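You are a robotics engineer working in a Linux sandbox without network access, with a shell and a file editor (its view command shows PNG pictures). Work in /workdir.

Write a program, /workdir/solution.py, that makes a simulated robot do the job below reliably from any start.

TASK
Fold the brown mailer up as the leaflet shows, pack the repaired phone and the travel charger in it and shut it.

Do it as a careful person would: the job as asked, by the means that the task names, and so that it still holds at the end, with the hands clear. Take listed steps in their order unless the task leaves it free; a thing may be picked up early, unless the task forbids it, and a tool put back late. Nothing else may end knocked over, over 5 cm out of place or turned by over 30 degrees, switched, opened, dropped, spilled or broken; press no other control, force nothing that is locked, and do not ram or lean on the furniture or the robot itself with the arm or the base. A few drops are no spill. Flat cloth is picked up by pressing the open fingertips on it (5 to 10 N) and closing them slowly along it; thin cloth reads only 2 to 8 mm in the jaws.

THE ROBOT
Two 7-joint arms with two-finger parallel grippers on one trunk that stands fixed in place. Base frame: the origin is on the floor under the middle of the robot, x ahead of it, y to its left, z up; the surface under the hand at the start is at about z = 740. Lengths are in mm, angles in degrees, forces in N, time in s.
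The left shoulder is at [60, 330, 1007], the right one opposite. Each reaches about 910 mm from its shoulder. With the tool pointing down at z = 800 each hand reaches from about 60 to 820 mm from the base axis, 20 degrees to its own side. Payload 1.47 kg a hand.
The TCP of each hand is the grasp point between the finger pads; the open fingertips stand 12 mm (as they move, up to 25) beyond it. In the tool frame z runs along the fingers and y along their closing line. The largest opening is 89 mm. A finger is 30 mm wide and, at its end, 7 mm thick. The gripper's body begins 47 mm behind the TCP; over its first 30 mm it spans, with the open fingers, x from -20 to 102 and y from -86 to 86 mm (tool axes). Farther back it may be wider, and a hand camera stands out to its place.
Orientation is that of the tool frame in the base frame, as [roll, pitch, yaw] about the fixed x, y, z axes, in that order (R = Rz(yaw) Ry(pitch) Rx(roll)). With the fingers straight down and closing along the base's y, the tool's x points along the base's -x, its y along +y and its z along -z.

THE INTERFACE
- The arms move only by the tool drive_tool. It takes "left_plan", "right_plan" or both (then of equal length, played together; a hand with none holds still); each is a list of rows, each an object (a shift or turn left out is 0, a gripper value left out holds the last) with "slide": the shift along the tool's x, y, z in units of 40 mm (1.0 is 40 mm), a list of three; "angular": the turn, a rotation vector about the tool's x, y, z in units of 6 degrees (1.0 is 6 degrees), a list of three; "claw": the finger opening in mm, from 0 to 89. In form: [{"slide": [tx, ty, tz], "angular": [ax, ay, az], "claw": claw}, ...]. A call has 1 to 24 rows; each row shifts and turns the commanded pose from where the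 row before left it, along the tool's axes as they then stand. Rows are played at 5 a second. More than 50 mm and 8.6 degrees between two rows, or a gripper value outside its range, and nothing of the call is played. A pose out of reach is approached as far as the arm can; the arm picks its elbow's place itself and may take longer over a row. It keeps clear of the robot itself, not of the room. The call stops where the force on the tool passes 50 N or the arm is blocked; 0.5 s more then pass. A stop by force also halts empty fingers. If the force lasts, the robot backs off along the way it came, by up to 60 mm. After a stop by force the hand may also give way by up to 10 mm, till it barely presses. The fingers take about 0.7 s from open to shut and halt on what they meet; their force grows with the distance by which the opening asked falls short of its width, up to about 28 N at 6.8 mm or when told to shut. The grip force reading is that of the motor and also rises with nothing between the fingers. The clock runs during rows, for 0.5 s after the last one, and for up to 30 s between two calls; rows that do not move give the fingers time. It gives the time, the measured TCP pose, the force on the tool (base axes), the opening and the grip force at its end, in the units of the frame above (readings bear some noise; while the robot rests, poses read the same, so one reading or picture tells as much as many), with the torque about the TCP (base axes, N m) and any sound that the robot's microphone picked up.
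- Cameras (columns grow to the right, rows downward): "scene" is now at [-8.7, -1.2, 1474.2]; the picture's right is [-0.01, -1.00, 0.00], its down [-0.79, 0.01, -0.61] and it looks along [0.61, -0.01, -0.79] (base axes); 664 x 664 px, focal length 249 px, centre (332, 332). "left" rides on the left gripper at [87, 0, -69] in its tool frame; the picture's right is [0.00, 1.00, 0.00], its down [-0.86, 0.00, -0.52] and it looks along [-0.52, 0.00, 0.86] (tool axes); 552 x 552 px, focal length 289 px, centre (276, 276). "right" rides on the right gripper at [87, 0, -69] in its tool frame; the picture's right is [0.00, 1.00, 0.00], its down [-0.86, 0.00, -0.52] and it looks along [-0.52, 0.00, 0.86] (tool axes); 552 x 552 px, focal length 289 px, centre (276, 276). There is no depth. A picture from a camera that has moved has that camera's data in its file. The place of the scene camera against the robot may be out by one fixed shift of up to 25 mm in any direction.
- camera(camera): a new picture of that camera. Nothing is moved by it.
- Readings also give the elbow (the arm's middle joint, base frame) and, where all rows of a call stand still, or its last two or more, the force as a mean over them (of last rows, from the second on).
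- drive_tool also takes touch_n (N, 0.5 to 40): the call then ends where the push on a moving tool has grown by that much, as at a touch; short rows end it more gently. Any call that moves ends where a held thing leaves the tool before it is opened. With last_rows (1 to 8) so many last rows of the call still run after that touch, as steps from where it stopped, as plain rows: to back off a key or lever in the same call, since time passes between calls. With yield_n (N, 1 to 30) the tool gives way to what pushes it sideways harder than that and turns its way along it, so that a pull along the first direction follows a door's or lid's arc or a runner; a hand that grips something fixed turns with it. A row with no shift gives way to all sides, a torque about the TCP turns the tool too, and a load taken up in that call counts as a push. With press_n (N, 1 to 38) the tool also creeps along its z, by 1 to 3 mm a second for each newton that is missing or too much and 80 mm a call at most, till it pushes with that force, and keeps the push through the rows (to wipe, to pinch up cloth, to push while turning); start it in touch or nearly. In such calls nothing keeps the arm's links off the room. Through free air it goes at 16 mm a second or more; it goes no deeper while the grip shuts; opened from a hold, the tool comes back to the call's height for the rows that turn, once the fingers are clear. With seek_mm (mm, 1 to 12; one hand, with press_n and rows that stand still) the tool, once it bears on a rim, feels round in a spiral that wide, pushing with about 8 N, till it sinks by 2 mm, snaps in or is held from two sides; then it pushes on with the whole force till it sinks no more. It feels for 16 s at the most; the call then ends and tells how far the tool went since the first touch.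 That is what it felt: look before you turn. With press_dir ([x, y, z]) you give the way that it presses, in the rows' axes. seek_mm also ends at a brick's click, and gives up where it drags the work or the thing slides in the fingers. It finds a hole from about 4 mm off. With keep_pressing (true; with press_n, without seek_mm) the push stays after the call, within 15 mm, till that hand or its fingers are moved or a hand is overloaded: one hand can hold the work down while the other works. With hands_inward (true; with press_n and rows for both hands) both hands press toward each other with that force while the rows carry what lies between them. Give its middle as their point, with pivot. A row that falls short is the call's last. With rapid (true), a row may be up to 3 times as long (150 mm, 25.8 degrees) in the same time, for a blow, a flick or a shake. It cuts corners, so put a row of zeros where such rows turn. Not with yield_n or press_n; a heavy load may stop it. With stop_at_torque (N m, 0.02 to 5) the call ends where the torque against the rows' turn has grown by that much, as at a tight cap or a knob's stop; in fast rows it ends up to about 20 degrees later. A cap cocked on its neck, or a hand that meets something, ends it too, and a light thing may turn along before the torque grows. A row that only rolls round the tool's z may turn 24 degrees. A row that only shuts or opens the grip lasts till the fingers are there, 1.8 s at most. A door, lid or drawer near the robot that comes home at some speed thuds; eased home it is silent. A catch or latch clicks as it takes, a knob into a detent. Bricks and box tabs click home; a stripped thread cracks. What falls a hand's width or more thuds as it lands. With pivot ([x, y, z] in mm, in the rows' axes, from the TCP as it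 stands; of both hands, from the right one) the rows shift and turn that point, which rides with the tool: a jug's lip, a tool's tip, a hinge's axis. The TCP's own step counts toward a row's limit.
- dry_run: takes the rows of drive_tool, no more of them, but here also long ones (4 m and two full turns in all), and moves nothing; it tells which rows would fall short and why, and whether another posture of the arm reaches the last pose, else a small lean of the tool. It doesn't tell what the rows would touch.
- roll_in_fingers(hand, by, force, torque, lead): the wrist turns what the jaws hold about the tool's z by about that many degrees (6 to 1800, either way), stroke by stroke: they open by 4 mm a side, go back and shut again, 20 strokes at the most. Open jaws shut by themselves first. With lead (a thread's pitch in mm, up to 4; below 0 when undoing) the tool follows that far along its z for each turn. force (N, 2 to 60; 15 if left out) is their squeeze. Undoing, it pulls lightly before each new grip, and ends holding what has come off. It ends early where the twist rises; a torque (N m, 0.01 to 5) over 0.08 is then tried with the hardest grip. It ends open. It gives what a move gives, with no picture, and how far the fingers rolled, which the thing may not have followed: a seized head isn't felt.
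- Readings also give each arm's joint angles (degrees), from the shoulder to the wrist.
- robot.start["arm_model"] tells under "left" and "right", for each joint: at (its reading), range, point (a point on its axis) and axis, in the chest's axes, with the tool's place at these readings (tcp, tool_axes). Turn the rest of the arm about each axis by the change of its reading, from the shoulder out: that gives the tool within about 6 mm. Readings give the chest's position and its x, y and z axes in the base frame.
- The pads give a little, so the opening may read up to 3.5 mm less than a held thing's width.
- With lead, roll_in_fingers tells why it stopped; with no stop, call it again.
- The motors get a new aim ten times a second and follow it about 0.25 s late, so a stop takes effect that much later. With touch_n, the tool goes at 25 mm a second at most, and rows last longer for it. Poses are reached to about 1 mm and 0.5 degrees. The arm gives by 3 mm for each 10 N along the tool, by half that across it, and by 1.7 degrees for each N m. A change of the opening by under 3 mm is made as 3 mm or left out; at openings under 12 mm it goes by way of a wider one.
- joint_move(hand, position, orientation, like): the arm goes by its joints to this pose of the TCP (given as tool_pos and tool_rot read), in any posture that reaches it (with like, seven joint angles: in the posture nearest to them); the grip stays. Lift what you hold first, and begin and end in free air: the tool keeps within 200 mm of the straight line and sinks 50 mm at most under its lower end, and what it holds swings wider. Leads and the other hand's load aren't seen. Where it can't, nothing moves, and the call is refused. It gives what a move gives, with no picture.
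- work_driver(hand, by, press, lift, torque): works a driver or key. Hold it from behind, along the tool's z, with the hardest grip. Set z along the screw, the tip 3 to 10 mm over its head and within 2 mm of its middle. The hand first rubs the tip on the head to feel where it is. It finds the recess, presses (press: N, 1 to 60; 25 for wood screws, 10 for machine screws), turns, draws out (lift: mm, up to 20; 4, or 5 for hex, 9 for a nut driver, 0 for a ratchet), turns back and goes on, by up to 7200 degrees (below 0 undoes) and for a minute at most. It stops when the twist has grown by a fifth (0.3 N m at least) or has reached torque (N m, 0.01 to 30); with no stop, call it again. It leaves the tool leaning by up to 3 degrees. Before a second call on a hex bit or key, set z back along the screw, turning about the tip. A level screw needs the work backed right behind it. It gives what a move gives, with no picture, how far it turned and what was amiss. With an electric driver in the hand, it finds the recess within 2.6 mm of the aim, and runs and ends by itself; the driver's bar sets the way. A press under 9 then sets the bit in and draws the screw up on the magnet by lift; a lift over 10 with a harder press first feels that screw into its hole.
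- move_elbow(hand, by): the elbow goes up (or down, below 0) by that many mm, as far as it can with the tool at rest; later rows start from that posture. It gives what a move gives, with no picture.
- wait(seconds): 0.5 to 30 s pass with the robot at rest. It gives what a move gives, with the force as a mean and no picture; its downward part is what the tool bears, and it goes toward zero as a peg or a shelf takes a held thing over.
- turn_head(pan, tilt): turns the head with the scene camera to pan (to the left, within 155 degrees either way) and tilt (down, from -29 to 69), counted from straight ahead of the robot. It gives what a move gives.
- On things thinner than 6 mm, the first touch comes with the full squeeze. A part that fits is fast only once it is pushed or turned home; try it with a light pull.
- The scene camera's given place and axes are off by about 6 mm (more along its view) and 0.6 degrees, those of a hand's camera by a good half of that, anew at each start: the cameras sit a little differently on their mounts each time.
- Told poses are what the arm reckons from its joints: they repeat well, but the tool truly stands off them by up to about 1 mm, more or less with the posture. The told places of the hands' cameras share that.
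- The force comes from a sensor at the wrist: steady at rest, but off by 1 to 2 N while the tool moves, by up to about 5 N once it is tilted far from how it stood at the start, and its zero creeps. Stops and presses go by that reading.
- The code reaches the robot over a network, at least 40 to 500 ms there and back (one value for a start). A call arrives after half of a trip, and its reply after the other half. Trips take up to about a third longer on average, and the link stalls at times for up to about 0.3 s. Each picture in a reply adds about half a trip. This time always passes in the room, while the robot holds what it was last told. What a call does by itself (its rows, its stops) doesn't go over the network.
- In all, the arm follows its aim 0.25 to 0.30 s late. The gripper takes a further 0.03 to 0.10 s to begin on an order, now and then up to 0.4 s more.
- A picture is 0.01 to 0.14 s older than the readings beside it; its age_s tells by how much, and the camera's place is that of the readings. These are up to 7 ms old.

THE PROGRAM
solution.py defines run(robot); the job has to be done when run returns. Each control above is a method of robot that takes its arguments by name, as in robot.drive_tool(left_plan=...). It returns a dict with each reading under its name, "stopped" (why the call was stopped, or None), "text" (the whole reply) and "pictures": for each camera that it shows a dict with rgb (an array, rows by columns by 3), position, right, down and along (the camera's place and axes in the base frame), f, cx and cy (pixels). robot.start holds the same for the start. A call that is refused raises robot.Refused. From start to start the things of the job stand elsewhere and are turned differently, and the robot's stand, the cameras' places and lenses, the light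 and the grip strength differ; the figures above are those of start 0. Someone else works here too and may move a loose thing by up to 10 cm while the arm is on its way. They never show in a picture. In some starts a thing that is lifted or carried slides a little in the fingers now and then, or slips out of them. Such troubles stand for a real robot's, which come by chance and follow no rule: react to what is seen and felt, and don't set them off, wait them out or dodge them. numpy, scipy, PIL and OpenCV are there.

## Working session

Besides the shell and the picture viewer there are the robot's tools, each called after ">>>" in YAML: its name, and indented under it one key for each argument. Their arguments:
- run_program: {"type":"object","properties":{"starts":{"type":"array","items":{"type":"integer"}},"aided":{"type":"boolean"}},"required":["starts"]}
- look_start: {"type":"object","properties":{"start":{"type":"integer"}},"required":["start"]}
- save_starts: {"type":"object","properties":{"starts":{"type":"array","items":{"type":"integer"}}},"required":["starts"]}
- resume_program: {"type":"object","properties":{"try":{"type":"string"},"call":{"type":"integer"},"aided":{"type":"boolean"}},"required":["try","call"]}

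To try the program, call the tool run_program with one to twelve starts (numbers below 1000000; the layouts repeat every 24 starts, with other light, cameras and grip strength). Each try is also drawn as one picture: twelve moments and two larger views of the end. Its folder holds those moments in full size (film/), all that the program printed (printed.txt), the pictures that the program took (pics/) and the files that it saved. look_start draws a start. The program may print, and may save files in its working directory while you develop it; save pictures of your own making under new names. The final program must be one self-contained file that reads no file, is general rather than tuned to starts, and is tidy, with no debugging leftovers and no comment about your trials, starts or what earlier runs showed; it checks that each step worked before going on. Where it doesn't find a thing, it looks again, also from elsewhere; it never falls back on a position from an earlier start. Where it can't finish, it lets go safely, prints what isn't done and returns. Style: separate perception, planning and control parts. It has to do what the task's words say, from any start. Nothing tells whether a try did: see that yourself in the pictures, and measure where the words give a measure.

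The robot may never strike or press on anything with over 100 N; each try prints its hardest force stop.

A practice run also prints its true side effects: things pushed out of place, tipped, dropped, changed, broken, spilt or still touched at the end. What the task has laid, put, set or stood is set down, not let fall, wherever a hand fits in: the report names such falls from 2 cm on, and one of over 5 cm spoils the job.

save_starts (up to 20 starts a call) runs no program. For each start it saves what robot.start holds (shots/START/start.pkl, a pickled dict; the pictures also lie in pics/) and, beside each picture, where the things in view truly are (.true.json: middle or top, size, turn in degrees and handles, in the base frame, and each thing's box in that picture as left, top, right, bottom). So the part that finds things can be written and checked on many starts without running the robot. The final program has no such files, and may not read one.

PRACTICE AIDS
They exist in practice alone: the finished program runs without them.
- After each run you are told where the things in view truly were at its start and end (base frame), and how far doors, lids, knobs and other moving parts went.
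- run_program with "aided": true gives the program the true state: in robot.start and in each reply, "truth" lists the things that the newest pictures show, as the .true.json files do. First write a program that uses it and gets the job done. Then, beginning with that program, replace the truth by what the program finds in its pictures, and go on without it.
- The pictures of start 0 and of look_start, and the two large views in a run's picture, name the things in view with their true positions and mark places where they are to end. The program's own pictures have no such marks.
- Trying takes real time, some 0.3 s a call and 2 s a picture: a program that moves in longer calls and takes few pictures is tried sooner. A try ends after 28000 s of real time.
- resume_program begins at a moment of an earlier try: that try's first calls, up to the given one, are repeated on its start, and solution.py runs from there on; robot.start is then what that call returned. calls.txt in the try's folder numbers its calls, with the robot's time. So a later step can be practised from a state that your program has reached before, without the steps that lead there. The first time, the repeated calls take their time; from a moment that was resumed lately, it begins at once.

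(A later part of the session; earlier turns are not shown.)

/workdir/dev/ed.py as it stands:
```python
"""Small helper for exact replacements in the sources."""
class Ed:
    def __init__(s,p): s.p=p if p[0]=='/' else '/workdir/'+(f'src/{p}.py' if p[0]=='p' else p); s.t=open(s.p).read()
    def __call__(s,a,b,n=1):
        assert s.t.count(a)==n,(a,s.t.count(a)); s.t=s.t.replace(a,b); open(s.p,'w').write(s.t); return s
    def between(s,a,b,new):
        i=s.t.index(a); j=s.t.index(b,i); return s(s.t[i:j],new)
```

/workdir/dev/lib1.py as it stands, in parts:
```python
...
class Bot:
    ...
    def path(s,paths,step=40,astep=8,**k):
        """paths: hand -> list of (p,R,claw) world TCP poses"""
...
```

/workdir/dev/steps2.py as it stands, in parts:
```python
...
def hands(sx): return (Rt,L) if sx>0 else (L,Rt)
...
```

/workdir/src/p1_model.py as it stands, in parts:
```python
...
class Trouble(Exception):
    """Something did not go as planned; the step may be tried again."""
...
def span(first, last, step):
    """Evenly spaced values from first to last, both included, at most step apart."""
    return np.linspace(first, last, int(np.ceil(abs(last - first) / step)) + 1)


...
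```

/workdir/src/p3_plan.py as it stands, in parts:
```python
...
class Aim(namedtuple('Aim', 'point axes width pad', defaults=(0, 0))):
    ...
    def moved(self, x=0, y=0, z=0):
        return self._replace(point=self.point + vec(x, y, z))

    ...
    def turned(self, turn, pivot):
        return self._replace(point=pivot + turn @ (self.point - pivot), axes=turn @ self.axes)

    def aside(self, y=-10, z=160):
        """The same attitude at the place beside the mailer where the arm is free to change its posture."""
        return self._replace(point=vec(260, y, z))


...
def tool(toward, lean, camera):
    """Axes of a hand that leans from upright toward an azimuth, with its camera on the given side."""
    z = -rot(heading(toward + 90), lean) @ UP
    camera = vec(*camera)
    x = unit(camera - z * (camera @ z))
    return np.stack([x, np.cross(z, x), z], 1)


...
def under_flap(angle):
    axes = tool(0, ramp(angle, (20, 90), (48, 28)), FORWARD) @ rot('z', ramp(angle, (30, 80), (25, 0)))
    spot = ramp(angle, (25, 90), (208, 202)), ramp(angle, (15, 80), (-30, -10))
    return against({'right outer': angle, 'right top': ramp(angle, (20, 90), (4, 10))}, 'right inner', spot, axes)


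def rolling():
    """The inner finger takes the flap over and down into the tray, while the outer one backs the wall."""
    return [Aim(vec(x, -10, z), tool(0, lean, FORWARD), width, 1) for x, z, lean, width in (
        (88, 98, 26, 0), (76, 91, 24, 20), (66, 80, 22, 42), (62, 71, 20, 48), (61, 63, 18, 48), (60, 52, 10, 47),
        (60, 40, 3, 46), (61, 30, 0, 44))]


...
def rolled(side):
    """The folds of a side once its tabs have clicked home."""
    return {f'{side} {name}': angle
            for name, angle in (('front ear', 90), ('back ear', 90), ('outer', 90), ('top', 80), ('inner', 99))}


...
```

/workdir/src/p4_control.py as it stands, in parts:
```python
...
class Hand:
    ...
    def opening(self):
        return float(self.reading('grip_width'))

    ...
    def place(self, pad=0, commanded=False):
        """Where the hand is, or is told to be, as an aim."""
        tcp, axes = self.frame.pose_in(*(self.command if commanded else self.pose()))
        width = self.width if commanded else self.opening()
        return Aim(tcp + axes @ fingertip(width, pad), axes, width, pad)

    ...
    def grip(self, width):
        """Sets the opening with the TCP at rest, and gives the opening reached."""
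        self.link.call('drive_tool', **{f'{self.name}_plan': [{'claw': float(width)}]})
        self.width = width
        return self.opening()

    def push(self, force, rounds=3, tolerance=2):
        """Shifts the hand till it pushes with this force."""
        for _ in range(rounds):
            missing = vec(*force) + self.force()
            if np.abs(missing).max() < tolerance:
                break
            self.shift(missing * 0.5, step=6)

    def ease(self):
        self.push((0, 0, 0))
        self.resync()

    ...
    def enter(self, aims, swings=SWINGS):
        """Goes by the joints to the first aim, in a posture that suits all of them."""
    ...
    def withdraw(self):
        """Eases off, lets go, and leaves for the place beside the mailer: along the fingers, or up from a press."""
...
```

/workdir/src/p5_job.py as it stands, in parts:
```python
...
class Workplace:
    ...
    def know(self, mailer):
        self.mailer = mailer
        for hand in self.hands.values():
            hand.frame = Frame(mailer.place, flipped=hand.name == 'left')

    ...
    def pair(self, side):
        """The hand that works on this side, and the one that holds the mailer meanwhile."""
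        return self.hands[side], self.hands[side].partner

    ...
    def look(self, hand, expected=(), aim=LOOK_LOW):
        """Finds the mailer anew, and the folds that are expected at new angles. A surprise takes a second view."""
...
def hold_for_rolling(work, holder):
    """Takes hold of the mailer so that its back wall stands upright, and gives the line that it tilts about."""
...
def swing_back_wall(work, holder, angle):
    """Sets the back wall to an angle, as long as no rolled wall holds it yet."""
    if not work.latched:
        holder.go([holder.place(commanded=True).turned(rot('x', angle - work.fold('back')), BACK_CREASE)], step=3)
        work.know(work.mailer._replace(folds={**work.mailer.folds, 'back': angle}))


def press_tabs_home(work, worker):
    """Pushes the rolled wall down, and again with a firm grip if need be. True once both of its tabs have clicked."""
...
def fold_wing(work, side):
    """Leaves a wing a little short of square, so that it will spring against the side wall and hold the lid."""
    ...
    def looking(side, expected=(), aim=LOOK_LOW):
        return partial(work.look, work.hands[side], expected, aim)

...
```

```bash
cd /workdir; awk '/^=== pack/{n++} n>=1' runs/075_start19/log.txt | grep -v joint | cut -c1-220 | sed -E 's/ drive//; s/ +/ /g; s/\[ /[/g; s/ \]/]/g' | head -150
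```

```text
=== pack the phone and the charger (resume at 658)
659 t1455 free_hands:80 l[40.9 -58.7 21.3] w29 F[0. 0.3 0.1] box=(-0,-2,-0) 
660 t1457 free_hands:80 l[260.8 -43.4 149.7] w29 F[-0.4 -0. -0.2] 
665 t1466 view:39 camer 
 SEEN 55 find_thing s phone [597.2 -239.4 184.1] ERR [1.2 -0.4 0.1] sc0.92 cl0.85 (0.3s)
 SEEN 56 find_thing s charger [506.4 -299.8 6.3] ERR [0.4 -0.8 -3.7] sc0.98 cl0.66 (0.2s)
671 t1475 view:39 camer 
 SEEN 57 find_thing r phone [596.6 -239.4 184.] ERR [0.6 -0.4 -0.] sc1.00 cl0.82 (0.2s)
672 t1477 close_in:173 r[596.2 -239.9 56.4] w69 F[0.2 0.1 -0.3] 
673 t1477 view:39 camer 
 SEEN 58 find_thing r phone [596.3 -239. 184.] ERR [0.3 -0. -0.] sc1.00 cl0.94 (0.1s)
674 t1480 close_in:173 r[595.9 -239.2 12.7] w69 F[0.2 0.1 0.] 
675 t1482 take:188 r[596.1 -239.2 9.] w49 F[-0.7 -0.7 3.3] 
676 t1487 carry:218 r[465.1 37.4 89.8] w49 F[0.1 0.3 -1.1] phone=(465,37,89,179,t0) 
677 t1487 view:39 camer [rF[0 0 -1]] phone=(465,37,88,179,t0) 
 SEEN 59 held_thing r phone [464.9 37.8 179.2] ERR [-0.1 0.8 0.2] scnan cl0.61 (0.4s)
678 t1489 lower_into_mailer:201 r[464.6 37. 89.3] w49 F[0.1 0. -1.1] 
679 t1494 lower_into_mailer:201 r[464.5 35.8 12.] w49 F[-0.8 -0.5 2.6] phone=(464,36,11,179,t0) touch
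680 t1495 carry:227 r[464.8 36. 13.] w56 F[-0.1 -0.3 1.1] phone=(465,36,11,179,t0) 
681 t1497 carry:229 r[465. 36.1 163.5] w56 F[0.1 0. 1.] 
682 t1501 free_hands:80 r[258.1 16.2 164.3] w56 F[0. 0.1 0.7] 
683 t1502 view_from:43 r[272.6 4.7 173.8] w89 F[-0. 0.2 0.8] 
688 t1514 view_from:44 r[131.4 -10.4 269.6] w89 F[-0.3 -0.3 0.3] 
689 t1514 view:39 camer 
690 t1516 view_from:46 r[259.9 -10.3 269.2] w89 F[-0.2 -0. 0.2] 
 SEEN 60 follow_mailer r [465.9 14.4 -91.] L=-43 ERR [0.6 1.9 0.] scnan cl0.84 (7.4s)
 SEEN 61 find_thing r phone [466.4 34.7 179.3] ERR [1.4 -1.3 0.3] sc1.00 cl0.90 (0.1s)
=== pack the phone and the charger (resume at 690)
694 t1530 view:39 camer 
 SEEN 62 find_thing s charger [506.5 -299.9 186.3] ERR [0.5 -0.9 -3.7] sc0.98 cl0.66 (0.2s)
697 t1534 view:39 camer 
 SEEN 63 find_thing r charger [505.5 -300.4 189.] ERR [-0.5 -1.4 -1.] sc1.00 cl0.83 (0.1s)
698 t1537 close_in:173 r[505.4 -301.1 57.4] w72 F[0.4 0.4 0.6] 
699 t1537 view:39 camer 
 SEEN 64 find_thing r charger [505.2 -300.2 189.1] ERR [-0.8 -1.2 -0.9] sc0.99 cl0.73 (0.1s)
700 t1540 close_in:173 r[505. -300.4 12.] w72 F[0.1 0.1 0.1] 
701 t1542 take:188 r[504.8 -300.5 7.9] w52 F[0. -0.1 0.1] charger=(505,-300,10,9,t0) 
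702 t1547 carry:218 r[461.6 -132.9 85.8] w0 F[0.1 0.1 -0.2] charger=(444,-180,10,77,t0) stopped in row 20 (right hand): the held thing left the tool; the commanded pose is now the measured one
703 t1548 carry:227 r[461.2 -132.9 89.1] w59 F[0. 0.1 -0.3] 
704 t1550 carry:229 r[461.8 -132.9 238.8] w59 F[0.3 -0.4 -0.7] 
 TROUBLE the load slipped from the fingers
705 t1552 attempt:564 r[260.1 11.5 239.2] w59 F[-0.1 -0.1 -0.1] 
706 t1553 view_from:43 r[274.3 0.5 248.1] w89 F[-0.1 -0. 0.] 
709 t1559 view_from:44 r[129.3 -10.3 269.6] w89 F[0.3 0.2 0.1] 
710 t1559 view:39 camer 
711 t1561 view_from:46 r[260.1 -10.2 269.8] w89 F[-0.1 -0. -0.3] 
 SEEN 65 follow_mailer r [466. 14.6 -91.] L=-43 ERR [0.3 2. 0.] scnan cl0.83 (7.1s)
 SEEN 66 find_thing r phone [466.6 34.7 179.3] ERR [1.6 -1.3 0.3] sc1.00 cl0.90 (0.1s)
=== pack the phone and the charger (resume at 711)
715 t1574 view:39 camer 
 SEEN 67 find_thing s charger [444.4 -180. 258.5] ERR [0.4 -0. 1.5] sc0.99 cl0.67 (0.3s)
718 t1579 view:39 camer 
 SEEN 68 find_thing r charger [444.3 -181.4 256.5] ERR [0.3 -1.4 -0.5] sc1.00 cl0.86 (0.1s)
719 t1581 close_in:173 r[443.9 -181.2 57.2] w72 F[-0.5 -0.6 0.] 
720 t1581 view:39 camer 
 SEEN 69 find_thing r charger [444. -181.6 256.] ERR [0. -1.6 -1.] sc1.00 cl0.87 (0.1s)
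721 t1584 close_in:173 r[445.1 -181.8 12.1] w72 F[0. 0.5 -0.4] 
722 t1586 take:188 r[444.9 -181.8 7.9] w52 F[0.2 0.4 -0.3] charger=(445,-181,10,76,t0) 
723 t1589 carry:218 r[465.3 -44.2 88.] w52 F[0.6 0.2 -0.3] charger=(465,-44,90,89,t0) 
724 t1589 view:39 camer [rF[1 0 0]] charger=(465,-43,90,89,t0) 
 SEEN 70 held_thing r charger [465.4 -44.6 268.] ERR [0.4 -1.6 -1.] scnan cl0.34 (0.1s)
725 t1591 lower_into_mailer:201 r[463.7 -44.2 87.9] w52 F[0.4 0.4 -0.5] charger=(464,-44,90,89,t0) 
726 t1596 lower_into_mailer:201 r[461.8 -44.1 11.] w52 F[-0.6 -0.1 1.4] charger=(462,-43,13,89,t0) touch
727 t1598 carry:227 r[461.8 -44.1 12.2] w59 F[-0.1 0. 0.2] 
728 t1599 carry:229 r[460.5 -44.1 162.4] w59 F[0.1 0.1 -0.1] 
729 t1602 free_hands:80 r[260.1 11.3 162.1] w59 F[-0.3 0.2 -0.1] 
730 t1603 view_from:43 r[274.7 0.1 171.1] w89 F[-0.1 0.3 -0.2] 
733 t1610 view_from:44 r[130.4 -9.2 268.5] w89 F[-0.6 -0.1 0.3] 
734 t1610 view:39 camer 
735 t1612 view_from:46 r[259.5 -9.8 269.4] w89 F[-0.3 -0.1 0.6] 
 SEEN 71 follow_mailer r [465.8 14.7 -91.] L=-43 ERR [0.3 1.8 0.] scnan cl0.84 (7.6s)
 SEEN 72 find_thing r phone [466.4 35. 179.3] ERR [1.4 -1. 0.3] sc0.94 cl0.86 (0.1s)
 SEEN 73 find_thing r charger [463.7 -43.8 269.2] ERR [1.7 -0.8 0.2] sc0.78 cl0.84 (0.1s)
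=== shut the lid (resume at 735)
736 t1621 hold_down:67 r[256.3 -9.6 257.4] w0 F[-0.4 -0. 0.6] 
741 t1634 hold_down:67 r[88. -5.8 78.9] w0 F[0.1 0. 0.2] box=(-4,-2,-0) phone=(465,39,11,179,t0) charger=(462,-40,13,89,t0) 
742 t1636 hold_down:67 r[89.4 -5.4 70.5] w0 F[0.5 -0.5 1.4] touch
743 t1637 hold_down:67 r[88.1 -5.5 69.3] w0 F[1.1 -0.8 10.1] 
744 t1638 hold_down:67 r[88.1 -5.5 69.2] w0 F[1.1 -0.7 10.7] 
745 t1640 view_from:43 l[373.2 -112.7 219.9] w88 F[0.2 -0.5 0.] [rF[1 -1 11]] 
749 t1648 view_from:44 l[130.1 -9.9 270.7] w88 F[-0.2 0.2 -0.4] [rF[0 0 11]] 
750 t1648 view:39 camer [rF[0 0 11]] 
751 t1650 view_from:46 l[260.5 -10. 270.] w88 F[-0.5 0.3 -0.2] [rF[2 -1 11]] 
 SEEN 74 follow_mailer l [465.8 19.8 -91.4] L=-43 ERR [-0.9 1.8 -0.4] scnan cl0.82 (7.0s)
755 t1664 shut:509 l[9.6 91.5 127.] w88 F[-0.3 0. -0.1] [rF[1 -1 11]] 
756 t1666 shut:511 l[10. 61. 148.6] w89 F[0.1 0.7 -0.1] [rF[1 -1 11]] B=90 L=-29 box=(-0,-2,0) 
757 t1669 shut:511 l[10.4 20.3 156.7] w89 F[-0.9 1. -0.2] [rF[1 -1 11]] B=91 L=-7 phone=(465,40,11,179,t0) 
758 t1671 shut:511 l[9.9 -16.7 153.4] w89 F[-0.6 1.4 -0.3] [rF[1 0 11]] L=16 
759 t1674 shut:511 l[10.1 -21.7 136.7] w38 F[1.4 3. 9.] [rF[0 -2 10]] L=31 T=100 RT=95 RI=86 box=(-1,-13,5) phone=(452,41,11,-175,t0) charger=(457,-38,13,94,t0) 
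760 t1676 shut:511 l[8.3 -29.2 88.] w38 F[-2. -0.5 3.5] [rF[1 -1 11]] L=59 T=134 RW=88 phone=(453,41,11,-175,t0) 
761 t1679 shut:511 l[9. -47.8 61.2] w69 F[1.8 -2.3 11.9] [rF[1 -1 11]] L=80 T=103 
762 t1681 shut:511 l[8.9 -47.7 55.3] w72 F[5.2 -5.5 22.2] [rF[0 0 10]] F=91 B=90 L=87 T=102 
763 t1696 shut:512 wait [rF[1 -1 12]] L=88 box=(-1,-12,5) 
764 t1698 shut:514 l[10.2 -48.5 69.7] w66 F[-0.1 0.3 -0.2] [rF[1 -1 11]] F=90 L=79 T=98 stopped in row 4 (left hand): the held thing left the tool; the commanded pose is now the measured one
765 t1700 shut:514 l[10.2 -47.7 104.3] w66 F[-0.2 0.5 -0.5] [rF[1 -1 11]] 
766 t1703 free_hands:80 l[259.9 -49.9 179.] w66 F[-0.2 -0.2 -0.6] [rF[1 -1 11]] 
767 t1704 free_hands:80 r[94.3 -5.3 70.3] w0 F[-0.5 -0.6 -0.1] RT=94 
768 t1706 free_hands:80 r[260.2 7.3 150.4] w0 F[-0.5 -1. -0.3] 
769 t1708 view_from:43 l[238.3 -74.2 186.1] w89 F[-0.2 0.4 -0.5] 
774 t1717 view_from:44 l[201.3 -49.7 128.6] w89 F[0.2 -0. 0.2] 
775 t1717 view:39 camer 
776 t1719 view_from:46 l[260.2 -9.1 129.4] w89 F[0. 0. 0.2] 
 SEEN 75 follow_mailer l [455.8 20.5 -86.1] L=80 T=113 ERR [0.6 1.7 -0.1] T+14 RT-14 RI+13 scnan cl0.74 (8.8s)
781 t1739 view_from:44 l[200.3 -94.9 300.8] w89 F[0.2 -0. -0.2] 
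782 t1739 view:39 camer 
783 t1741 view_from:46 l[260.4 -10.5 300.1] w89 F[-0.2 -0.2 -0.4] 
 SEEN 76 follow_mailer ll [455.7 20.6 -86.1] L=80 T=111 ERR [0.6 1.6 -0.1] T+12 RT-14 RI+13 scnan cl0.77 (16.3s)
=== shut the lid (resume at 783)
785 t1762 hold_down:67 r[89.2 -5.4 80.2] w0 F[-0.3 -0.4 0.6] T=99 RW=89 box=(-4,-1,0) phone=(453,44,11,-176,t0) charger=(457,-35,13,94,t0) 
786 t1764 hold_down:67 r[88.6 -4. 70.] w0 F[0.3 0.5 1.3] touch
787 t1765 hold_down:67 r[87.7 -4.2 69.4] w0 F[1.8 -1. 11.6] 
788 t1766 hold_down:67 r[87.7 -4.1 69.5] w0 F[2.1 -0.9 11.6] 
790 t1770 view_from:44 l[130.6 -9.7 270.] w89 F[-0.2 0.3 0.3] [rF[2 -1 11]] 
791 t1770 view:39 camer [rF[2 -1 11]] 
792 t1773 view_from:46 l[259.9 -10.2 271.1] w89 F[-0.3 0.2 0.3] [rF[1 0 10]] 
 SEEN 77 follow_mailer l [455.7 24.6 -86.4] L=79 ERR [-0.5 1.7 -0.4] T+12 RT-14 RI+13 scnan cl0.75 (6.4s)
793 t1781 shut:508 l[252.9 -12.4 260.4] w47 F[-0.2 0.3 0.4] [rF[1 0 12]] box=(1,-2,0) 
796 t1787 shut:509 l[9.3 -33.4 75.9] w47 F[-0.6 -0.4 -0.1] [rF[1 0 10]] 
797 t1790 shut:511 l[8.8 -46.5 53.3] w66 F[0.5 -0.8 2.2] [rF[1 -1 12]] L=88 T=92 
798 t1791 shut:511 l[8.5 -44.9 48.] w67 F[1.3 -0.6 8.4] [rF[1 -1 12]] B=91 L=92 T=88 
799 t1807 shut:512 wait [rF[1 0 12]] 
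800 t1809 shut:514 l[9.7 -45.7 105.] w66 F[0. -0.1 -0.3] [rF[1 0 12]] 
801 t1812 free_hands:80 l[260.1 -49.4 179.2] w66 F[0. -0.4 -0.1] [rF[1 0 10]] L=91 
802 t1813 free_hands:80 r[92.7 -4. 70.1] w0 F[-0.7 0. 0.3] 
803 t1816 free_hands:80 r[260.6 6.4 150.2] w0 F[0. 0.1 -0.3] 
804 t1817 view_from:43 l[238.2 -42.9 186.] w89 F[-0.1 -0.1 -0.2] 
810 t1828 view_from:44 l[199.3 -50.6 129.3] w89 F[-0.3 -0. 0.] 
811 t1828 view:39 camer 
812 t1830 view_from:46 l[258.6 -10.5 130.5] w89 F[-0.4 -0. 0.1] 
 SEEN 78 follow_mailer l [455.7 23.8 -86.2] L=88 T=92 ERR [0.3 1.7 -0.2] RT-14 RI+13 scnan cl0.67 (8.3s)
813 t1840 attempt:564 l[348.2 -25.1 176.] w89 F[-0.6 0.1 0.] box=(-0,-2,0) 
```

```bash
cd /workdir; cat src/p2_sight.py
```

```text
# ======================================================================== perception
# Things are found by fitting their edges to the pictures. Colours are logarithms of lightness and warmth.

LIGHTNESS, WARMTH = 0, 1
FOLDS = [name for name, panel in PANELS.items() if panel.parent]

# Sample points on edges, each with the edge's direction and the outward normals of the two faces that meet there.
Edges = namedtuple('Edges', 'points directions faces sides')

# Points on an outline with their normals, and the steps of colour between that gap inside and outside of it.
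Template = namedtuple('Template', 'points normals gap steps')


def sample(image, pixels):
    if not pixels.size:
        return np.zeros((*pixels.shape[:-1], image.shape[-1]))
    flat = pixels.reshape(-1, pixels.shape[-2], 2).astype(np.float32)
    values = cv2.remap(image, flat, None, cv2.INTER_LINEAR, borderMode=cv2.BORDER_REPLICATE)
    return values.reshape(*pixels.shape[:-1], -1)


def hand_spheres(tcp, axes, width, own):
    """Middles and radii of balls that cover a hand; its own camera sees the fingers only."""
    balls = [(x, sign * (width / 2 + 6 + bulge), z, 9 + bulge) for sign in (1, -1) for x in (-8, 8)
             for z, bulge in ((finger_reach(width) - 5, 0), (0, 0), (-12, 2), (-26, 6))]
    if not own:
        balls += [(0, sign * width / 2, -50, 30) for sign in (1, -1)] + [(87, 0, -72, 27), (60, 0, -105, 24)]
        balls += [(0, 0, z, 48) for z in span(-85, -260, 25)]
    balls = np.array(balls)
    return np.c_[tcp + balls[:, :3] @ axes.T, balls[:, 3]]


class View:
    """A picture, with the place of its camera and those of the hands at that time."""

    def __init__(self, camera, picture, hands):
        self.camera = camera
        self.eye = np.array(picture['position'], float)
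        self.axes = np.array([picture[axis] for axis in ('right', 'down', 'along')], float).T
        self.focal, self.centre = picture['f'], vec(picture['cx'], picture['cy']) - 0.5
        self.balls = np.vstack([hand_spheres(*hand, own=name == camera) for name, hand in hands.items()])
        colour = np.log(np.asarray(picture['rgb'], np.float32) + 12)
        self.image = np.dstack([colour.mean(-1), colour[..., 0] - colour[..., 2]])
        smooth = cv2.GaussianBlur(self.image, (0, 0), 0.6)
        self.slopes = np.dstack([cv2.Sobel(smooth, -1, 1, 0), cv2.Sobel(smooth, -1, 0, 1)]) / 8

    def corrected(self, error):
        """The view with its camera shifted and turned, both in its own axes."""
        view = copy(self)
        view.eye = self.eye + self.axes @ error[:3]
        view.axes = self.axes @ Rotation.from_rotvec(np.radians(error[3:])).as_matrix()
        return view

    def project(self, points):
        local = (points - self.eye) @ self.axes
        return self.centre + self.focal * local[..., :2] / np.maximum(local[..., 2:], 1)

    def colours(self, points):
        return sample(self.image, self.project(points))

    def shows(self, points):
        """Which points lie in the picture and behind no hand."""
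        pixels, rays = self.project(points), points - self.eye
        inside = (np.abs(pixels - self.centre) < self.centre * (0.97, 0.9)).all(-1)
        balls, length = self.balls[:, :3] - self.eye, np.linalg.norm(rays, axis=-1, keepdims=True)
        along = np.clip(rays / length @ balls.T, 0, length)
        miss = (balls ** 2).sum(-1) - 2 * along * (rays / length @ balls.T) + along ** 2
        return inside & (miss > self.balls[:, 3] ** 2).all(-1)

    def trace(self, edges):
        """For each edge point its pixel, the normal there, and how many pixels a millimetre of the edge spans."""
        pixels = self.project(edges.points)
        step = self.project(edges.points + edges.directions) - pixels
        length = np.linalg.norm(step, axis=-1) + 1e-9
        return pixels, step[:, ::-1] * (1, -1) / length[:, None], length

    def across(self, pixels, normals):
        """How steeply the colours change at pixels, along their normals."""
        slopes = sample(self.slopes, pixels)
        return slopes[..., :2] * normals[..., :1] + slopes[..., 2:] * normals[..., 1:]

    def profiles(self, pixels, normals, offsets):
        return self.across(pixels[:, None] + offsets[:, None] * normals[:, None], normals[:, None])


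def edginess(contrast):
    return contrast ** 2 / (contrast ** 2 + 0.035 ** 2)


def rim_of(outline, spacing, trim=0):
    """Points along a convex outline, with their directions and outward normals."""
    corners = np.c_[outline, np.zeros(len(outline))]
    rim = []
    for a, b in zip(corners, np.roll(corners, -1, 0)):
        direction = unit(b - a)
        normal = np.cross(direction, UP)
        stops = span(trim, np.linalg.norm(b - a) - trim, spacing)
        rim += [(a + direction * stop, direction, normal * np.sign(normal @ (a - corners.mean(0))))
                for stop in (stops[1:] + stops[:-1]) / 2]
    return np.array(rim).transpose(1, 0, 2)


def on_blank(points, margin=0):
    return np.any([within(points, panel.outline, margin) for panel in PANELS.values()], 0)


def panel_rim(name):
    """A panel's rim and, for each point of it, the number of the fold that runs there, or -1 at a cut edge."""
    points, directions, normals = rim_of(PANELS[name].outline, 5)
    folds = np.full(len(points), -1)
    for other, panel in PANELS.items():
        if name == panel.parent or other == PANELS[name].parent:
            folds[within(points + normals, panel.outline)] = FOLDS.index(other if name == panel.parent else name)
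    return points, directions, normals, folds


RIMS = {name: panel_rim(name) for name in PANELS}


def placed_panels(state):
    frame = Frame(state[:3])
    return {name: (frame.axes @ axes, frame.point_out(origin))
            for name, (axes, origin) in panel_poses(dict(zip(FOLDS, state[3:]))).items()}


def mailer_edges(state):
    """Both edges of every cut and crease, for a state: the mailer's place and then its fold angles."""
    parts = []
    for name, (axes, origin) in placed_panels(state).items():
        points, directions, normals, folds = RIMS[name]
        mitre = np.tan(np.radians(np.clip(state[3 + folds], -90, 90)) / 2) * (folds >= 0)
        for face in (UP, -UP):
            local = points + (face - face[2] * mitre[:, None] * normals) * CARD / 2
            parts.append((origin + local @ axes.T, directions @ axes.T, np.tile(axes @ face, (len(points), 1)),
                          normals @ axes.T * (folds < 0)[:, None]))
    return Edges(*map(np.vstack, zip(*parts)))


def hidden_by_mailer(state, eye, points):
    hidden = np.zeros(len(points), bool)
    for name, (axes, origin) in placed_panels(state).items():
        local, start = (points - origin) @ axes, (eye - origin) @ axes
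        behind = np.flatnonzero(local[:, 2] * np.sign(start[2]) < -0.6 * CARD)
        crossing = start + (local[behind] - start) * (start[2] / (start[2] - local[behind, 2:]))
        hidden[behind] |= within(crossing, PANELS[name].outline, 0.7)
    return hidden


class MailerShape:
    """The mailer as something to fit; a flat crease shows no edge."""
    edges = staticmethod(mailer_edges)
    folds = np.concatenate([np.tile(rim[3], 2) for rim in RIMS.values()])

    def visible(self, state, edges, eye):
        to_eye = eye - edges.points
        facing = ((edges.faces * to_eye).sum(1) > 0) | ((edges.sides * to_eye).sum(1) > 0)
        sharp = (self.folds < 0) | (np.abs(state[3 + self.folds]) > 28)
        return facing & sharp & ~hidden_by_mailer(state, eye, edges.points)

    def contrast(self, across):
        return np.linalg.norm(across, axis=-1)


class BlockShape:
    """A thing that lies flat, partly hidden by the mailer; its state is its place and height.

    The phone shows its dark silhouette and its sticker; the charger its top and, while it hangs, its foot.
    """

    def __init__(self, thing, mailer, hanging=False):
        self.dark, self.hanging, self.mailer = thing is PHONE, hanging, state_of(mailer)
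        half, height = np.array(thing.size) / 2 - 0.5 * self.dark, thing.size[2]
        points, directions, sides = rim_of(rectangle(-half[0], half[0], -half[1], half[1]), 2, trim=7)
        ups = np.tile(UP, (len(points), 1))
        parts = [(points + ups * 1.5, directions, -ups, sides), (points + ups * (height - 1), directions, ups, sides)]
        if self.dark:
            points, directions, sides = rim_of(STICKER, 1, trim=2)
            parts.append((points + UP * height, -directions, np.tile(UP, (len(points), 1)), 0 * sides))
        self.own_edges = Edges(*map(np.vstack, zip(*parts)))

    def edges(self, state):
        frame = Frame(state)
        points, *others = (part @ frame.axes.T for part in self.own_edges)
        return Edges(frame.origin + points + UP * state[3], *others)

    def visible(self, state, edges, eye):
        top, near = edges.faces[:, 2] > 0, (edges.sides * (eye - edges.points)).sum(1) > 0
        shown = top != near if self.dark else top | (near & self.hanging)
        return shown & ~hidden_by_mailer(self.mailer, eye, edges.points)

    def contrast(self, across):
        return 0.5 * np.maximum(-across[..., LIGHTNESS], 0) if self.dark else np.linalg.norm(across, axis=-1)


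def seen_edges(view, shape, state):
    edges = shape.edges(state)
    chosen = np.flatnonzero(shape.visible(state, edges, view.eye))
    chosen = chosen[view.shows(edges.points[chosen])]
    return chosen, Edges(*(part[chosen] for part in edges))


def support(view, shape, state, slack):
    """The trace of a shape's edges in a view, and for each point of it how much of an edge the picture shows."""
    pixels, normals, length = view.trace(seen_edges(view, shape, state)[1])
    contrast = shape.contrast(view.profiles(pixels, normals, span(-slack, slack, 1)))
    return pixels, normals, length, edginess(contrast.max(1))


def clarity(views, shape, state, slack=0):
    """The part of a shape's edges that the pictures bear out."""
    _, _, length, shown = map(np.concatenate, zip(*(support(view, shape, state, slack) for view in views)))
    return length @ shown / (length.sum() + 10)


def merit(views, state, slack=0):
    """How much speaks for a state of the mailer. Edges that fall on one another in a picture count once."""
    total = 0
    for view in views:
        pixels, normals, length, shown = support(view, MailerShape(), state, slack)
        x, y = (pixels - pixels[:, None]).transpose(2, 0, 1)
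        across, along = x * normals[:, :1] + y * normals[:, 1:], x * normals[:, 1:] - y * normals[:, :1]
        overlap = (np.exp(-0.5 * across ** 2) * (np.abs(along) < 2.5 * length[:, None])).sum(1)
        total += length / overlap @ (shown - 0.4)
    return total


def fit(views, shape, state, spread, errors=None, scales=(3, 2, 2, 1.4, 1.4, 1, 1, 1)):
    """Draws a shape's edges onto the nearest ones in the pictures, as far as the spread of its state allows.

    With errors (camera: spread), the corrections of those cameras are fitted too and follow the state.
    """
    errors, count = errors or {}, len(state)
    start = np.r_[state, np.zeros(6 * len(errors))]
    values, spread = start.copy(), np.concatenate([spread, *errors.values()])

    def corrected(view, values):
        if view.camera not in errors:
            return view
        return view.corrected(values[count + 6 * list(errors).index(view.camera):][:6])

    for scale in scales:
        nudged = values + 0.01 * np.eye(len(values))
        points = [shape.edges(other[:count]).points for other in nudged[:count]]
        points += [shape.edges(values[:count]).points] * (len(values) - count)
        matrix, gradient = np.diag(spread ** -2.0), (start - values) / spread ** 2
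        for view in views:
            chosen, edges = seen_edges(corrected(view, values), shape, values[:count])
            if not len(chosen):
                continue
            pixels, normals, length = corrected(view, values).trace(edges)
            slopes = np.array([((corrected(view, other).project(moved[chosen]) - pixels) * normals).sum(1) / 0.01
                               for other, moved in zip(nudged, points)])
            offsets = span(-3 * scale, 3 * scale, 0.34)
            contrast = shape.contrast(view.profiles(pixels, normals, offsets))
            peak = (contrast[:, 1:-1] > contrast[:, :-2]) & (contrast[:, 1:-1] >= contrast[:, 2:])
            pull = peak * edginess(contrast[:, 1:-1]) * np.exp(-0.5 * (offsets[1:-1] / scale) ** 2)
            weight = np.minimum(length, 1) * pull.sum(1) / (pull.sum(1) + 0.25) / (3 * scale) ** 2
            matrix += (slopes * weight) @ slopes.T
            gradient += slopes @ (weight * (pull @ offsets[1:-1]) / (pull.sum(1) + 1e-9))
        values = values + 1.3 * np.linalg.solve(matrix, gradient)
    return values


def slide(views, shape, state, reach, turn):
    """The best place for a rigid shape within a reach and a turn of its present one."""
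    offsets = np.stack(np.meshgrid(*[span(-reach, reach, 2 + reach / 60)] * 2, [0]), -1).reshape(-1, 1, 3)
    origin, best = vec(*state[:2], 0), (-np.inf, state)
    seen = [seen_edges(view, shape, state)[1] for view in views]
    for yaw in span(-turn, turn, 1.5 + turn / 30):
        scores = 0
        for view, edges in zip(views, seen):
            spin = rot('z', yaw).T
            edges = edges._replace(points=origin + (edges.points - origin) @ spin, directions=edges.directions @ spin)
            _, normals, length = view.trace(edges)
            across = view.across(view.project(edges.points + offsets), normals)
            scores = scores + edginess(shape.contrast(across)) @ length
        if scores.max() > best[0]:
            best = scores.max(), np.r_[state[:3] + offsets[scores.argmax(), 0] + (0, 0, yaw), state[3:]]
    return best[1]


def swing(views, state, name):
    """The state with one fold at the angle that fits best."""
    options = np.tile(state, (90, 1))
    options[:, 3 + FOLDS.index(name)] = np.linspace(*((-65, 98) if name == 'lid' else (-4, 125)), 90)
    return max(options, key=lambda option: merit(views, option, slack=1))


def bench_grid(xs, ys, height):
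    return np.stack(np.broadcast_arrays(xs[:, None], ys, BENCH + height), -1)


def spot(view, template, height, region, step, yaws):
    """Where in a region an outline at that height best shows its step of colour: (score up to 1, place)."""
    pad = int(np.linalg.norm(template.points, axis=1).max() / step) + 2
    xs, ys = (np.arange(low - pad * step, high + pad * step, step) for low, high in region)
    grid = bench_grid(xs, ys, height)
    shown = view.shows(grid[::2, ::2]).repeat(2, 0).repeat(2, 1)[:len(xs), :len(ys)]
    steps = []
    for angle in np.arange(0, 360, 15):
        across = heading(angle) * template.gap
        change = cv2.GaussianBlur(view.colours(grid - across) - view.colours(grid + across), (0, 0), 2.5 / step)
        steps.append(np.tanh(1.5 * np.min([change[..., k] / size for k, size in template.steps.items()], 0)) * shown)
    best = -1, None
    for yaw in yaws:
        points, normals = template.points @ rot('z', yaw).T, template.normals @ rot('z', yaw).T
        kinds = np.round(np.degrees(np.arctan2(normals[:, 1], normals[:, 0])) / 15).astype(int) % len(steps)
        scores = sum(steps[kind][i:i + len(xs) - 2 * pad, j:j + len(ys) - 2 * pad]
                     for kind, (i, j) in zip(kinds, pad + np.round(points[:, :2] / step).astype(int))) / len(points)
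        i, j = np.unravel_index(scores.argmax(), scores.shape)
        if scores[i, j] > best[0]:
            best = scores[i, j], vec(xs[i + pad], ys[j + pad], yaw)
    return float(best[0]), best[1]


def blank_template():
    points, _, normals = np.concatenate([rim_of(panel.outline, 12) for panel in PANELS.values()], 1)
    outer = ~on_blank(points + 7 * normals)
    return Template(points[outer] - MIDDLE, normals[outer], 6, {LIGHTNESS: -0.16, WARMTH: 0.12})


def block_template(thing):
    """The charger is pale; the phone is dark, with a pale sticker on its screen."""
    half = np.array(thing.size) / 2
    points, _, normals = rim_of(rectangle(-half[0], half[0], -half[1], half[1]), 7, trim=4)
    if thing is CHARGER:
        return Template(points, normals, 5, {LIGHTNESS: 0.12, WARMTH: -0.1})
    sticker, _, outward = rim_of(STICKER * vec(0.85, 1), 3, trim=2)
    return Template(np.r_[points + 4 * normals, sticker], np.r_[normals, -outward], 7, {LIGHTNESS: -0.8})


WORK_AREA = (250, 860), (-480, 520)
CAMERA_SPREAD = {'scene': vec(15, 15, 15, 0.6, 0.6, 0.6), 'left': vec(3, 3, 5, 0.4, 0.4, 0.4),
                 'right': vec(3, 3, 5, 0.4, 0.4, 0.4)}
FLAT = np.zeros(len(FOLDS))
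RIGID = np.r_[10, 10, 4, FLAT + 0.01]
SAG = np.r_[10, 10, 4, [{'front': 8, 'back': 8, 'lid': 6}.get(name, 3) for name in FOLDS]]


def state_of(mailer):
    return np.r_[mailer.place, [mailer.folds.get(name, 0) for name in FOLDS]]


class Sight:
    """Finds things in views, with what has been learnt about the errors of the cameras."""

    def __init__(self):
        self.errors = {camera: np.zeros(6) for camera in CAMERA_SPREAD}

    def corrected(self, view):
        return view.corrected(self.errors[view.camera])

    def find_blank(self, view):
        view = self.corrected(view)
        score, place = spot(view, blank_template(), CARD, WORK_AREA, 4, np.arange(-180, 180, 2.5))
        if score < 0.25:
            raise Trouble('the flat mailer is not to be seen')
        return Mailer(fit([view], MailerShape(), np.r_[place_around(place[:2], place[2]), FLAT], RIGID)[:3], {})

    def calibrate(self, overview, close_views, blank):
        """Learns the cameras' errors from views of the flat blank, and gives the blank's true place."""
        shape = MailerShape()
        state = slide([self.corrected(view) for view in close_views], shape, state_of(blank), 45, 3)
        shift = np.r_[state[:2] - blank.place[:2], 0] @ overview.axes
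        errors = {**self.errors, 'scene': self.errors['scene'] + np.r_[shift, 0, 0, 0]}
        views = [view.corrected(errors[view.camera]) for view in (overview, *close_views)]
        values = fit(views, shape, state, RIGID, CAMERA_SPREAD, (5, 4, 3, 3, 2, 2, 2, 1.4, 1.4, 1.4, 1, 1, 1, 1))
        state, changes = values[:len(state)], dict(zip(CAMERA_SPREAD, values[len(state):].reshape(-1, 6)))
        if min(clarity([view.corrected(changes[view.camera])], shape, state) for view in views) < 0.35:
            raise Trouble('the views of the flat mailer do not agree')
        self.errors = {camera: errors[camera] + changes[camera] for camera in errors}
        return Mailer(state[:3], {})

    def follow_mailer(self, views, mailer, expected):
        """The mailer near its last state. The expected folds may lie at any angle, and likely at that one."""
        views, shape = [self.corrected(view) for view in views], MailerShape()
        guesses = [mailer._replace(folds={**mailer.folds, **expected})] + [mailer] * bool(expected)
        for reach, turn in ((16, 4), (70, 26)):
            states = []
            for guess in guesses:
                state = slide(views, shape, state_of(guess), reach, turn)
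                states.append(fit(views, shape, state, SAG))
                if expected:
                    state[:3] = states[-1][:3]
                    for name in expected:
                        state = swing(views, state, name)
                    states.append(fit(views, shape, state, SAG))
            merits = [merit(views, state) for state in states]
            merits[0] *= 1.05
            state = states[np.argmax(merits)]
            if clarity(views, shape, state) > 0.55:
                return Mailer(state[:3], {**mailer.folds, **{name: state[3 + FOLDS.index(name)] for name in expected}})
        raise Trouble('the mailer is not to be seen as it was expected')

    def find_thing(self, view, thing, mailer, near=None):
        """The place of a thing on the bench or in the mailer. Near a known place less evidence will do."""
        views, shape, template = [self.corrected(view)], BlockShape(thing, mailer), block_template(thing)
        region = WORK_AREA if near is None else near[:2, None] + (-130, 130)
        height = thing.size[2] * (0.5 if shape.dark else 1)
        score, place = spot(views[0], template, height, region, 3, np.arange(0, 360, 7.5))
        guesses = [(place, 0.45)] * (score > (0.7 if shape.dark else 0.82))
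        if near is not None:
            in_shadow = template._replace(steps={WARMTH: -0.1})
            tint, _ = spot(views[0], in_shadow, height, near[:2, None] + (-6, 6), 3, near[2:])
            guesses.append((near, 0.55 if shape.dark or tint > 0.88 else 0.71))
        for guess, needed in guesses:
            state = slide(views, shape, np.r_[guess, CARD * in_tray(mailer, guess)], 8, 9)
            state = fit(views, shape, state, vec(5, 5, 5, 0.01))
            if clarity(views, shape, state) > needed:
                yaw = state[2] if near is None else near[2] + wrap(state[2] - near[2], 360 if shape.dark else 180)
                return vec(*state[:2], yaw)
        raise Trouble(f'the {thing.name} is not to be seen')

    def held_thing(self, view, thing, mailer, place, height):
        """Where a thing that should hang at a place and height really is; that place if the view does not tell."""
        views, shape = [self.corrected(view)], BlockShape(thing, mailer, hanging=True)
        along, reach = heading(place[2] + 90 - 90 * thing.held_across), thing.size[1 - thing.held_across] / 3
        best = 0.6, place
        for sag in (0, 3, 6):
            guesses = [np.r_[place + along * shift, height - sag] for shift in span(-reach, reach, 2)]
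            state = max(guesses, key=lambda guess: clarity(views, shape, guess, slack=3))
            state = fit(views, shape, state, vec(4, 4, 2, 1), scales=(4, 3, 2, 2, 1.4, 1))
            best = max(best, (clarity(views, shape, state) - 0.02 * sag, state[:3]), key=lambda option: option[0])
        return best[1]

    def bench_edge(self, view):
        """How far ahead the bench begins: its top is bright against the dark below it."""
        xs, ys = np.arange(190, 420, 2.0), np.arange(-400, 450, 5.0)
        lightness = self.corrected(view).colours(bench_grid(xs, ys, 0))[..., LIGHTNESS]
        return xs[2 + np.clip(lightness[4:] - lightness[:-4], -0.8, 0.8).mean(1).argmax()]

    def clutter(self, view):
        """Points of the bench's plane at which something shows a sharp edge, as shadows do not."""
        view, grid = self.corrected(view), bench_grid(np.arange(200, 860, 3.0), np.arange(-540, 540, 3.0), 0)
        slopes = sample(view.slopes, view.project(grid))[..., LIGHTNESS::2]
        sharp = cv2.blur((np.linalg.norm(slopes, axis=-1) > 0.1).astype(np.float32), (3, 3)) > 0.3
        return grid[::2, ::2][sharp[::2, ::2], :2]
```

```bash
cd /workdir; for r in 074_start4 075_start4 075_start22 075_start23; do echo $r; grep -n -A6 -E "press_tabs_home|roll_side:40" runs/$r/log.txt | grep -E "RO=[2-6]" | cut -c1-200 | head -4; done; grep "=== roll" runs/075_start10/log.txt runs/074_start4/log.txt; ls runs | tail -3
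```

```text
074_start4
075_start4
075_start22
578-515 t1032 roll_side:410 drive r[260.1 -27.1  30.8] w0 F[-0.1 -0.2 -0.7] [lF[0 0 9]] RO=51 
637:570 t1119 press_tabs_home:396 drive r[94.3 -4.  20.8] w34 F[0.6 0.7 0.4] [lF[1 0 2]] RFE=90 RO=39 box=(-5,3,0) stopped in row 2 (right hand): the held thing left the tool; the commanded pose is no
639:572 t1121 press_tabs_home:390 drive r[101.2 -12.2  23.3] w30 F[ 1.1  2.3 -0.4] [lF[-1 -2  1]] B=84 L=13 LO=0 LW=1 RFE=76 RBE=82 RO=32 RT=48 box=(-4,-2,-1) 
640:573 t1122 press_tabs_home:390 drive r[101.3 -12.   22.8] w30 F[ 1.3  1.7 -0.6] [lF[ 0 -2  0]] RO=31 RI=75 box=(-5,-2,-1) 
075_start23
688-606 t1207 roll_side:410 drive r[260.6 -27.8  30.4] w0 F[-0.3  0.1  0.5] [lF[-2  0  7]] RO=51 
runs/075_start10/log.txt:=== roll the right wall in (resume at 460)
runs/075_start10/log.txt:=== roll the left wall in (resume at 504)
runs/074_start4/log.txt:=== roll the right wall in (resume at 511)
runs/074_start4/log.txt:=== roll the right wall in (resume at 560)
runs/074_start4/log.txt:=== roll the right wall in (resume at 592)
075_start23
075_start4
075_start9
```

```bash
cd /workdir; sed -n '/^551 /,/^562 /p' runs/074_start4/log.txt | cut -c1-200 | sed -E 's/ drive//; s/ +/ /g; s/\[ /[/g; s/ \]/]/g'; sed -n '/^509 /,/^516 /p' runs/075_start22/log.txt | cut -c1-200 | sed -E 's/ drive//; s/ +/ /g; s/\[ /[/g; s/ \]/]/g'; grep -hoE "RO=[0-9]+ RT=[0-9]+ RI=[0-9]+" runs/074_start4/log.txt runs/075_start{4,22,23}/log.txt | tr '\n' ';'
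```

```text
551 t1085 roll_side:403 r[93.2 -9. 1.9] w10 F[6.3 -7.3 32.6] [lF[-1 1 9]] 
552 t1086 look:56 r[96.2 -12.6 5.3] w10 F[-4.5 3.3 -1.3] [lF[-3 -1 9]] RT=79 box=(2,-2,-1) tilt=1 
553 t1087 look:56 r[96.5 -12.1 4.6] w9 F[1.5 0.9 0.5] [lF[-3 -1 9]] B=83 L=6 box=(2,-2,0) 
554 t1088 look:56 r[96. -11.9 5.4] w35 F[-0. 1.3 0.] [lF[-3 0 9]] RT=78 box=(2,-1,0) 
555 t1090 look:56 r[259.9 -20. 150.] w35 F[0.3 0.8 -0.1] [lF[-3 0 10]] box=(1,-1,0) 
556 t1092 view_from:43 r[253.9 -8.3 162.3] w89 F[0.3 0.7 0.] [lF[-3 0 10]] 
557 t1093 view_from:43 joint r[259.8 -9.7 159.4] w89 F[0.3 0.5 -0.1] q[-94 54 105 136 -42 64 -141] [lF[-2 0 10]] 
558 t1094 view_from:44 r[119.7 -39.4 191.] w89 F[0.1 -0.3 0.2] [lF[-3 1 10]] 
559 t1094 view:39 camer [lF[-3 1 10]] 
560 t1096 view_from:46 r[260.8 -9.4 191.] w89 F[-0.1 -0.3 0.3] [lF[-2 0 10]] 
 SEEN 59 follow_mailer r [466.6 -8. -91.1] ERR [1. -0.4 -0.1] L-6 RFE-5 RBE-6 RO-90 RT-78 RI-101 scnan cl0.60 (0.3s)
=== roll the right wall in (resume at 560)
561 t1097 view_from:43 joint r[259.9 -10.1 159.5] w89 F[-0.2 0.2 0.2] q[-94 54 105 136 -42 63 -141] [lF[-2 0 10]] box=(-1,0,0) 
562 t1099 view_from:44 r[120.1 -40.4 189.9] w89 F[0.1 -0.1 -0.1] [lF[-2 0 10]] 
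509 t1016 view_from:43 joint r[260.1 -9.7 160.2] w89 F[-0.3 0.5 0.2] q[-101 68 106 143 -45 66 -141] [lF[-1 0 9]] 
510 t1018 view_from:44 r[199.6 -96.3 299.5] w89 F[0.2 -0.3 -0.2] [lF[-1 0 9]] RBE=84 
511 t1018 view:39 camer [lF[-1 0 9]] 
512 t1019 view_from:46 r[260.1 -10.2 299.7] w89 F[-0.3 0.2 0.3] [lF[-1 -1 9]] 
 SEEN 44 follow_mailer rr [431.8 -4.3 -91.] B=79 ERR [1.4 -1.1 0.] L-14 RO-89 RT-42 RI-67 RW+7 scnan cl0.60 (8.1s)
513 t1029 roll_side:409 r[254.7 -9.3 288.5] w0 F[0.2 -0.2 0.3] [lF[0 0 9]] box=(-1,1,-0) 
514 t1030 roll_side:409 joint r[260.3 -10.5 160.1] w0 F[-0.3 -0.3 0.7] q[-110 70 97 144 -25 57 -140] [lF[1 -1 9]] 
515 t1032 roll_side:410 r[260.1 -27.1 30.8] w0 F[-0.1 -0.2 -0.7] [lF[0 0 9]] RO=51 
516 t1033 roll_side:411 l[72.6 67. 84.3] w3 F[-0.5 -0.5 3.2] B=82 L=12 box=(-3,4,-0) 
RO=14 RT=7 RI=6;RO=90 RT=83 RI=56;RO=13 RT=7 RI=6;RO=90 RT=78 RI=62;RO=13 RT=7 RI=6;RO=88 RT=79 RI=59;RO=90 RT=69 RI=111;RO=89 RT=63 RI=99;RO=48 RT=47 RI=73;RO=30 RT=46 RI=76;RO=54 RT=46 RI=74;RO=44 RT=51 RI=70;RO=31 RT=48 RI=76;RO=14 RT=7 RI=6;RO=66 RT=6 RI=3;RO=88 RT=74 RI=65;RO=90 RT=69 RI=111;RO=89 RT=59 RI=103;RO=49 RT=44 RI=76;RO=50 RT=44 RI=75;
```

```bash
cd /workdir; python - <<'E'
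import sys; sys.path.insert(0,'dev')
from ed import Ed
p=Ed('p3_plan')
p('''def squeezing():''','''def rolling_again():
    """The outer finger pushes up a wall that has sprung open, while the inner one passes over its bent flap."""
    return [Aim(vec(x, -10, z), tool(0, lean, FORWARD), width, -1) for x, z, lean, width in (
        (210, 90, 48, 80), (185, 15, 48, 80), (152, 18, 48, 80), (141, 30, 48, 80), (128, 43, 44, 72),
        (112, 50, 32, 58))] + rolling()[3:]


def squeezing():''')
p('''def on_wing(angle''','''def sprung(side):
    """The folds of a side that was rolled in and let go before its tabs clicked."""
    return {f'{side} outer': 45, f'{side} top': 45, f'{side} inner': 72}


def on_wing(angle''')
e=Ed('p5_job')
e('''    def fold(self, name):''','''    def assume(self, folds):
        self.know(self.mailer._replace(folds={**self.mailer.folds, **folds}))

    def fold(self, name):''')
e("work.know(work.mailer._replace(folds={**work.mailer.folds, 'back': angle}))","work.assume({'back': angle})")
e("""            worker.grip(0)
        for _ in range(6):""","""            worker.grip(0)
            swing_back_wall(work, worker.partner, 93)
        for _ in range(6):""")
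e.between('def roll_side(work, side):','def fold_wing(','''def raise_flap(work, worker, holder, pivot):
    """Tilts the mailer to get a finger under the flat side flap, and raises that."""
    aims = [under_flap(angle) for angle in span(21, 90, 5)]
    worker.enter([aims[0].aside()] + aims[::4] + rolling()[::2] + squeezing()[-1:], ROLL_SWINGS)
    worker.go([aims[0].moved(60, 0, 90), aims[0].moved(50, 0, 10)])
    holder.ease()
    level = holder.place(commanded=True)
    holder.go([level.turned(rot('y', np.degrees(66 / (226 + pivot[0]))), pivot)], step=12, turn=3)
    worker.go(aims[:1])
    holder.go([level], step=10, turn=3)
    holder.push((0, 0, -12))
    worker.go(aims, step=12)


def roll_side(work, side):
    """Rolls a side flap up, over the ears and down inside, till its tabs click into the base."""
    worker, holder = work.pair(side)
    worker.withdraw()
    pivot = hold_for_rolling(work, holder)
    work.look(worker, {'back': 87})
    swing_back_wall(work, holder, 85)  # keeps the lid's wing behind the rising flap
    if work.fold(f'{side} inner') < 35:
        aims = rolling()
        raise_flap(work, worker, holder, pivot)
    else:
        aims = rolling_again()
        worker.enter([aims[0].aside()] + aims[::2] + squeezing()[-1:], ROLL_SWINGS)
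        worker.go(aims[:1])
    work.assume(sprung(side))
    worker.go(aims, step=6)
    swing_back_wall(work, holder, 90)  # lowers the back ear under the rolled wall
    worker.hold, worker.pinching = PINCH_SIDE.moved(), True
    worker.go(squeezing(), step=3)
    for lean in (4, 8, 0, -5, 6, 0):
        if worker.opening() > 11 or lean == 0:
            worker.go([worker.place(commanded=True)._replace(axes=tool(0, lean, FORWARD))], turn=2)
    if press_tabs_home(work, worker):
        work.latched.add(side)
        work.assume({**TRAY, **rolled(side)})


def look_at_side(work, side):
    loose = () if side in work.latched else ('back', *sprung(side))
    work.look(work.hands[side], {name: work.fold(name) for name in loose})


''')
e("partial(roll_side, work, side), looking(side),","partial(roll_side, work, side), partial(look_at_side, work, side),")
c=Ed('p4_control')
c("SWINGS, CARRY_SWINGS = (0, 20, 40, 55, 70), (0, 30, 55)  # how far the elbow may swing outward","SWINGS, CARRY_SWINGS, ROLL_SWINGS = (0, 20, 40, 55, 70), (0, 30, 55), (55, 62, 70)  # how far the elbow may swing out")
E
awk 'length>120{print FILENAME": "FNR}' src/*.py
cat > solution.py <<'E'
import sys; sys.path.insert(0,'/workdir/dev')
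import drive
def patch(M,S):
    sw=M.swing_back_wall; seen=set()
    def swing(work,holder,angle):
        if angle==90 and holder.name not in seen:
            seen.add(holder.name); raise M.Trouble('made-up trouble')
        sw(work,holder,angle)
    M.swing_back_wall=swing
def run(robot): drive.run(robot,resume='075_start4/state_%d.pkl',until='fold the left wing in',patch=patch)
E
n=$(grep -m1 "=== roll the right" runs/075_start4/log.txt | grep -oE "[0-9]+"); sed -i "s/%d/$n/" solution.py; echo $n
```

```text
458
```

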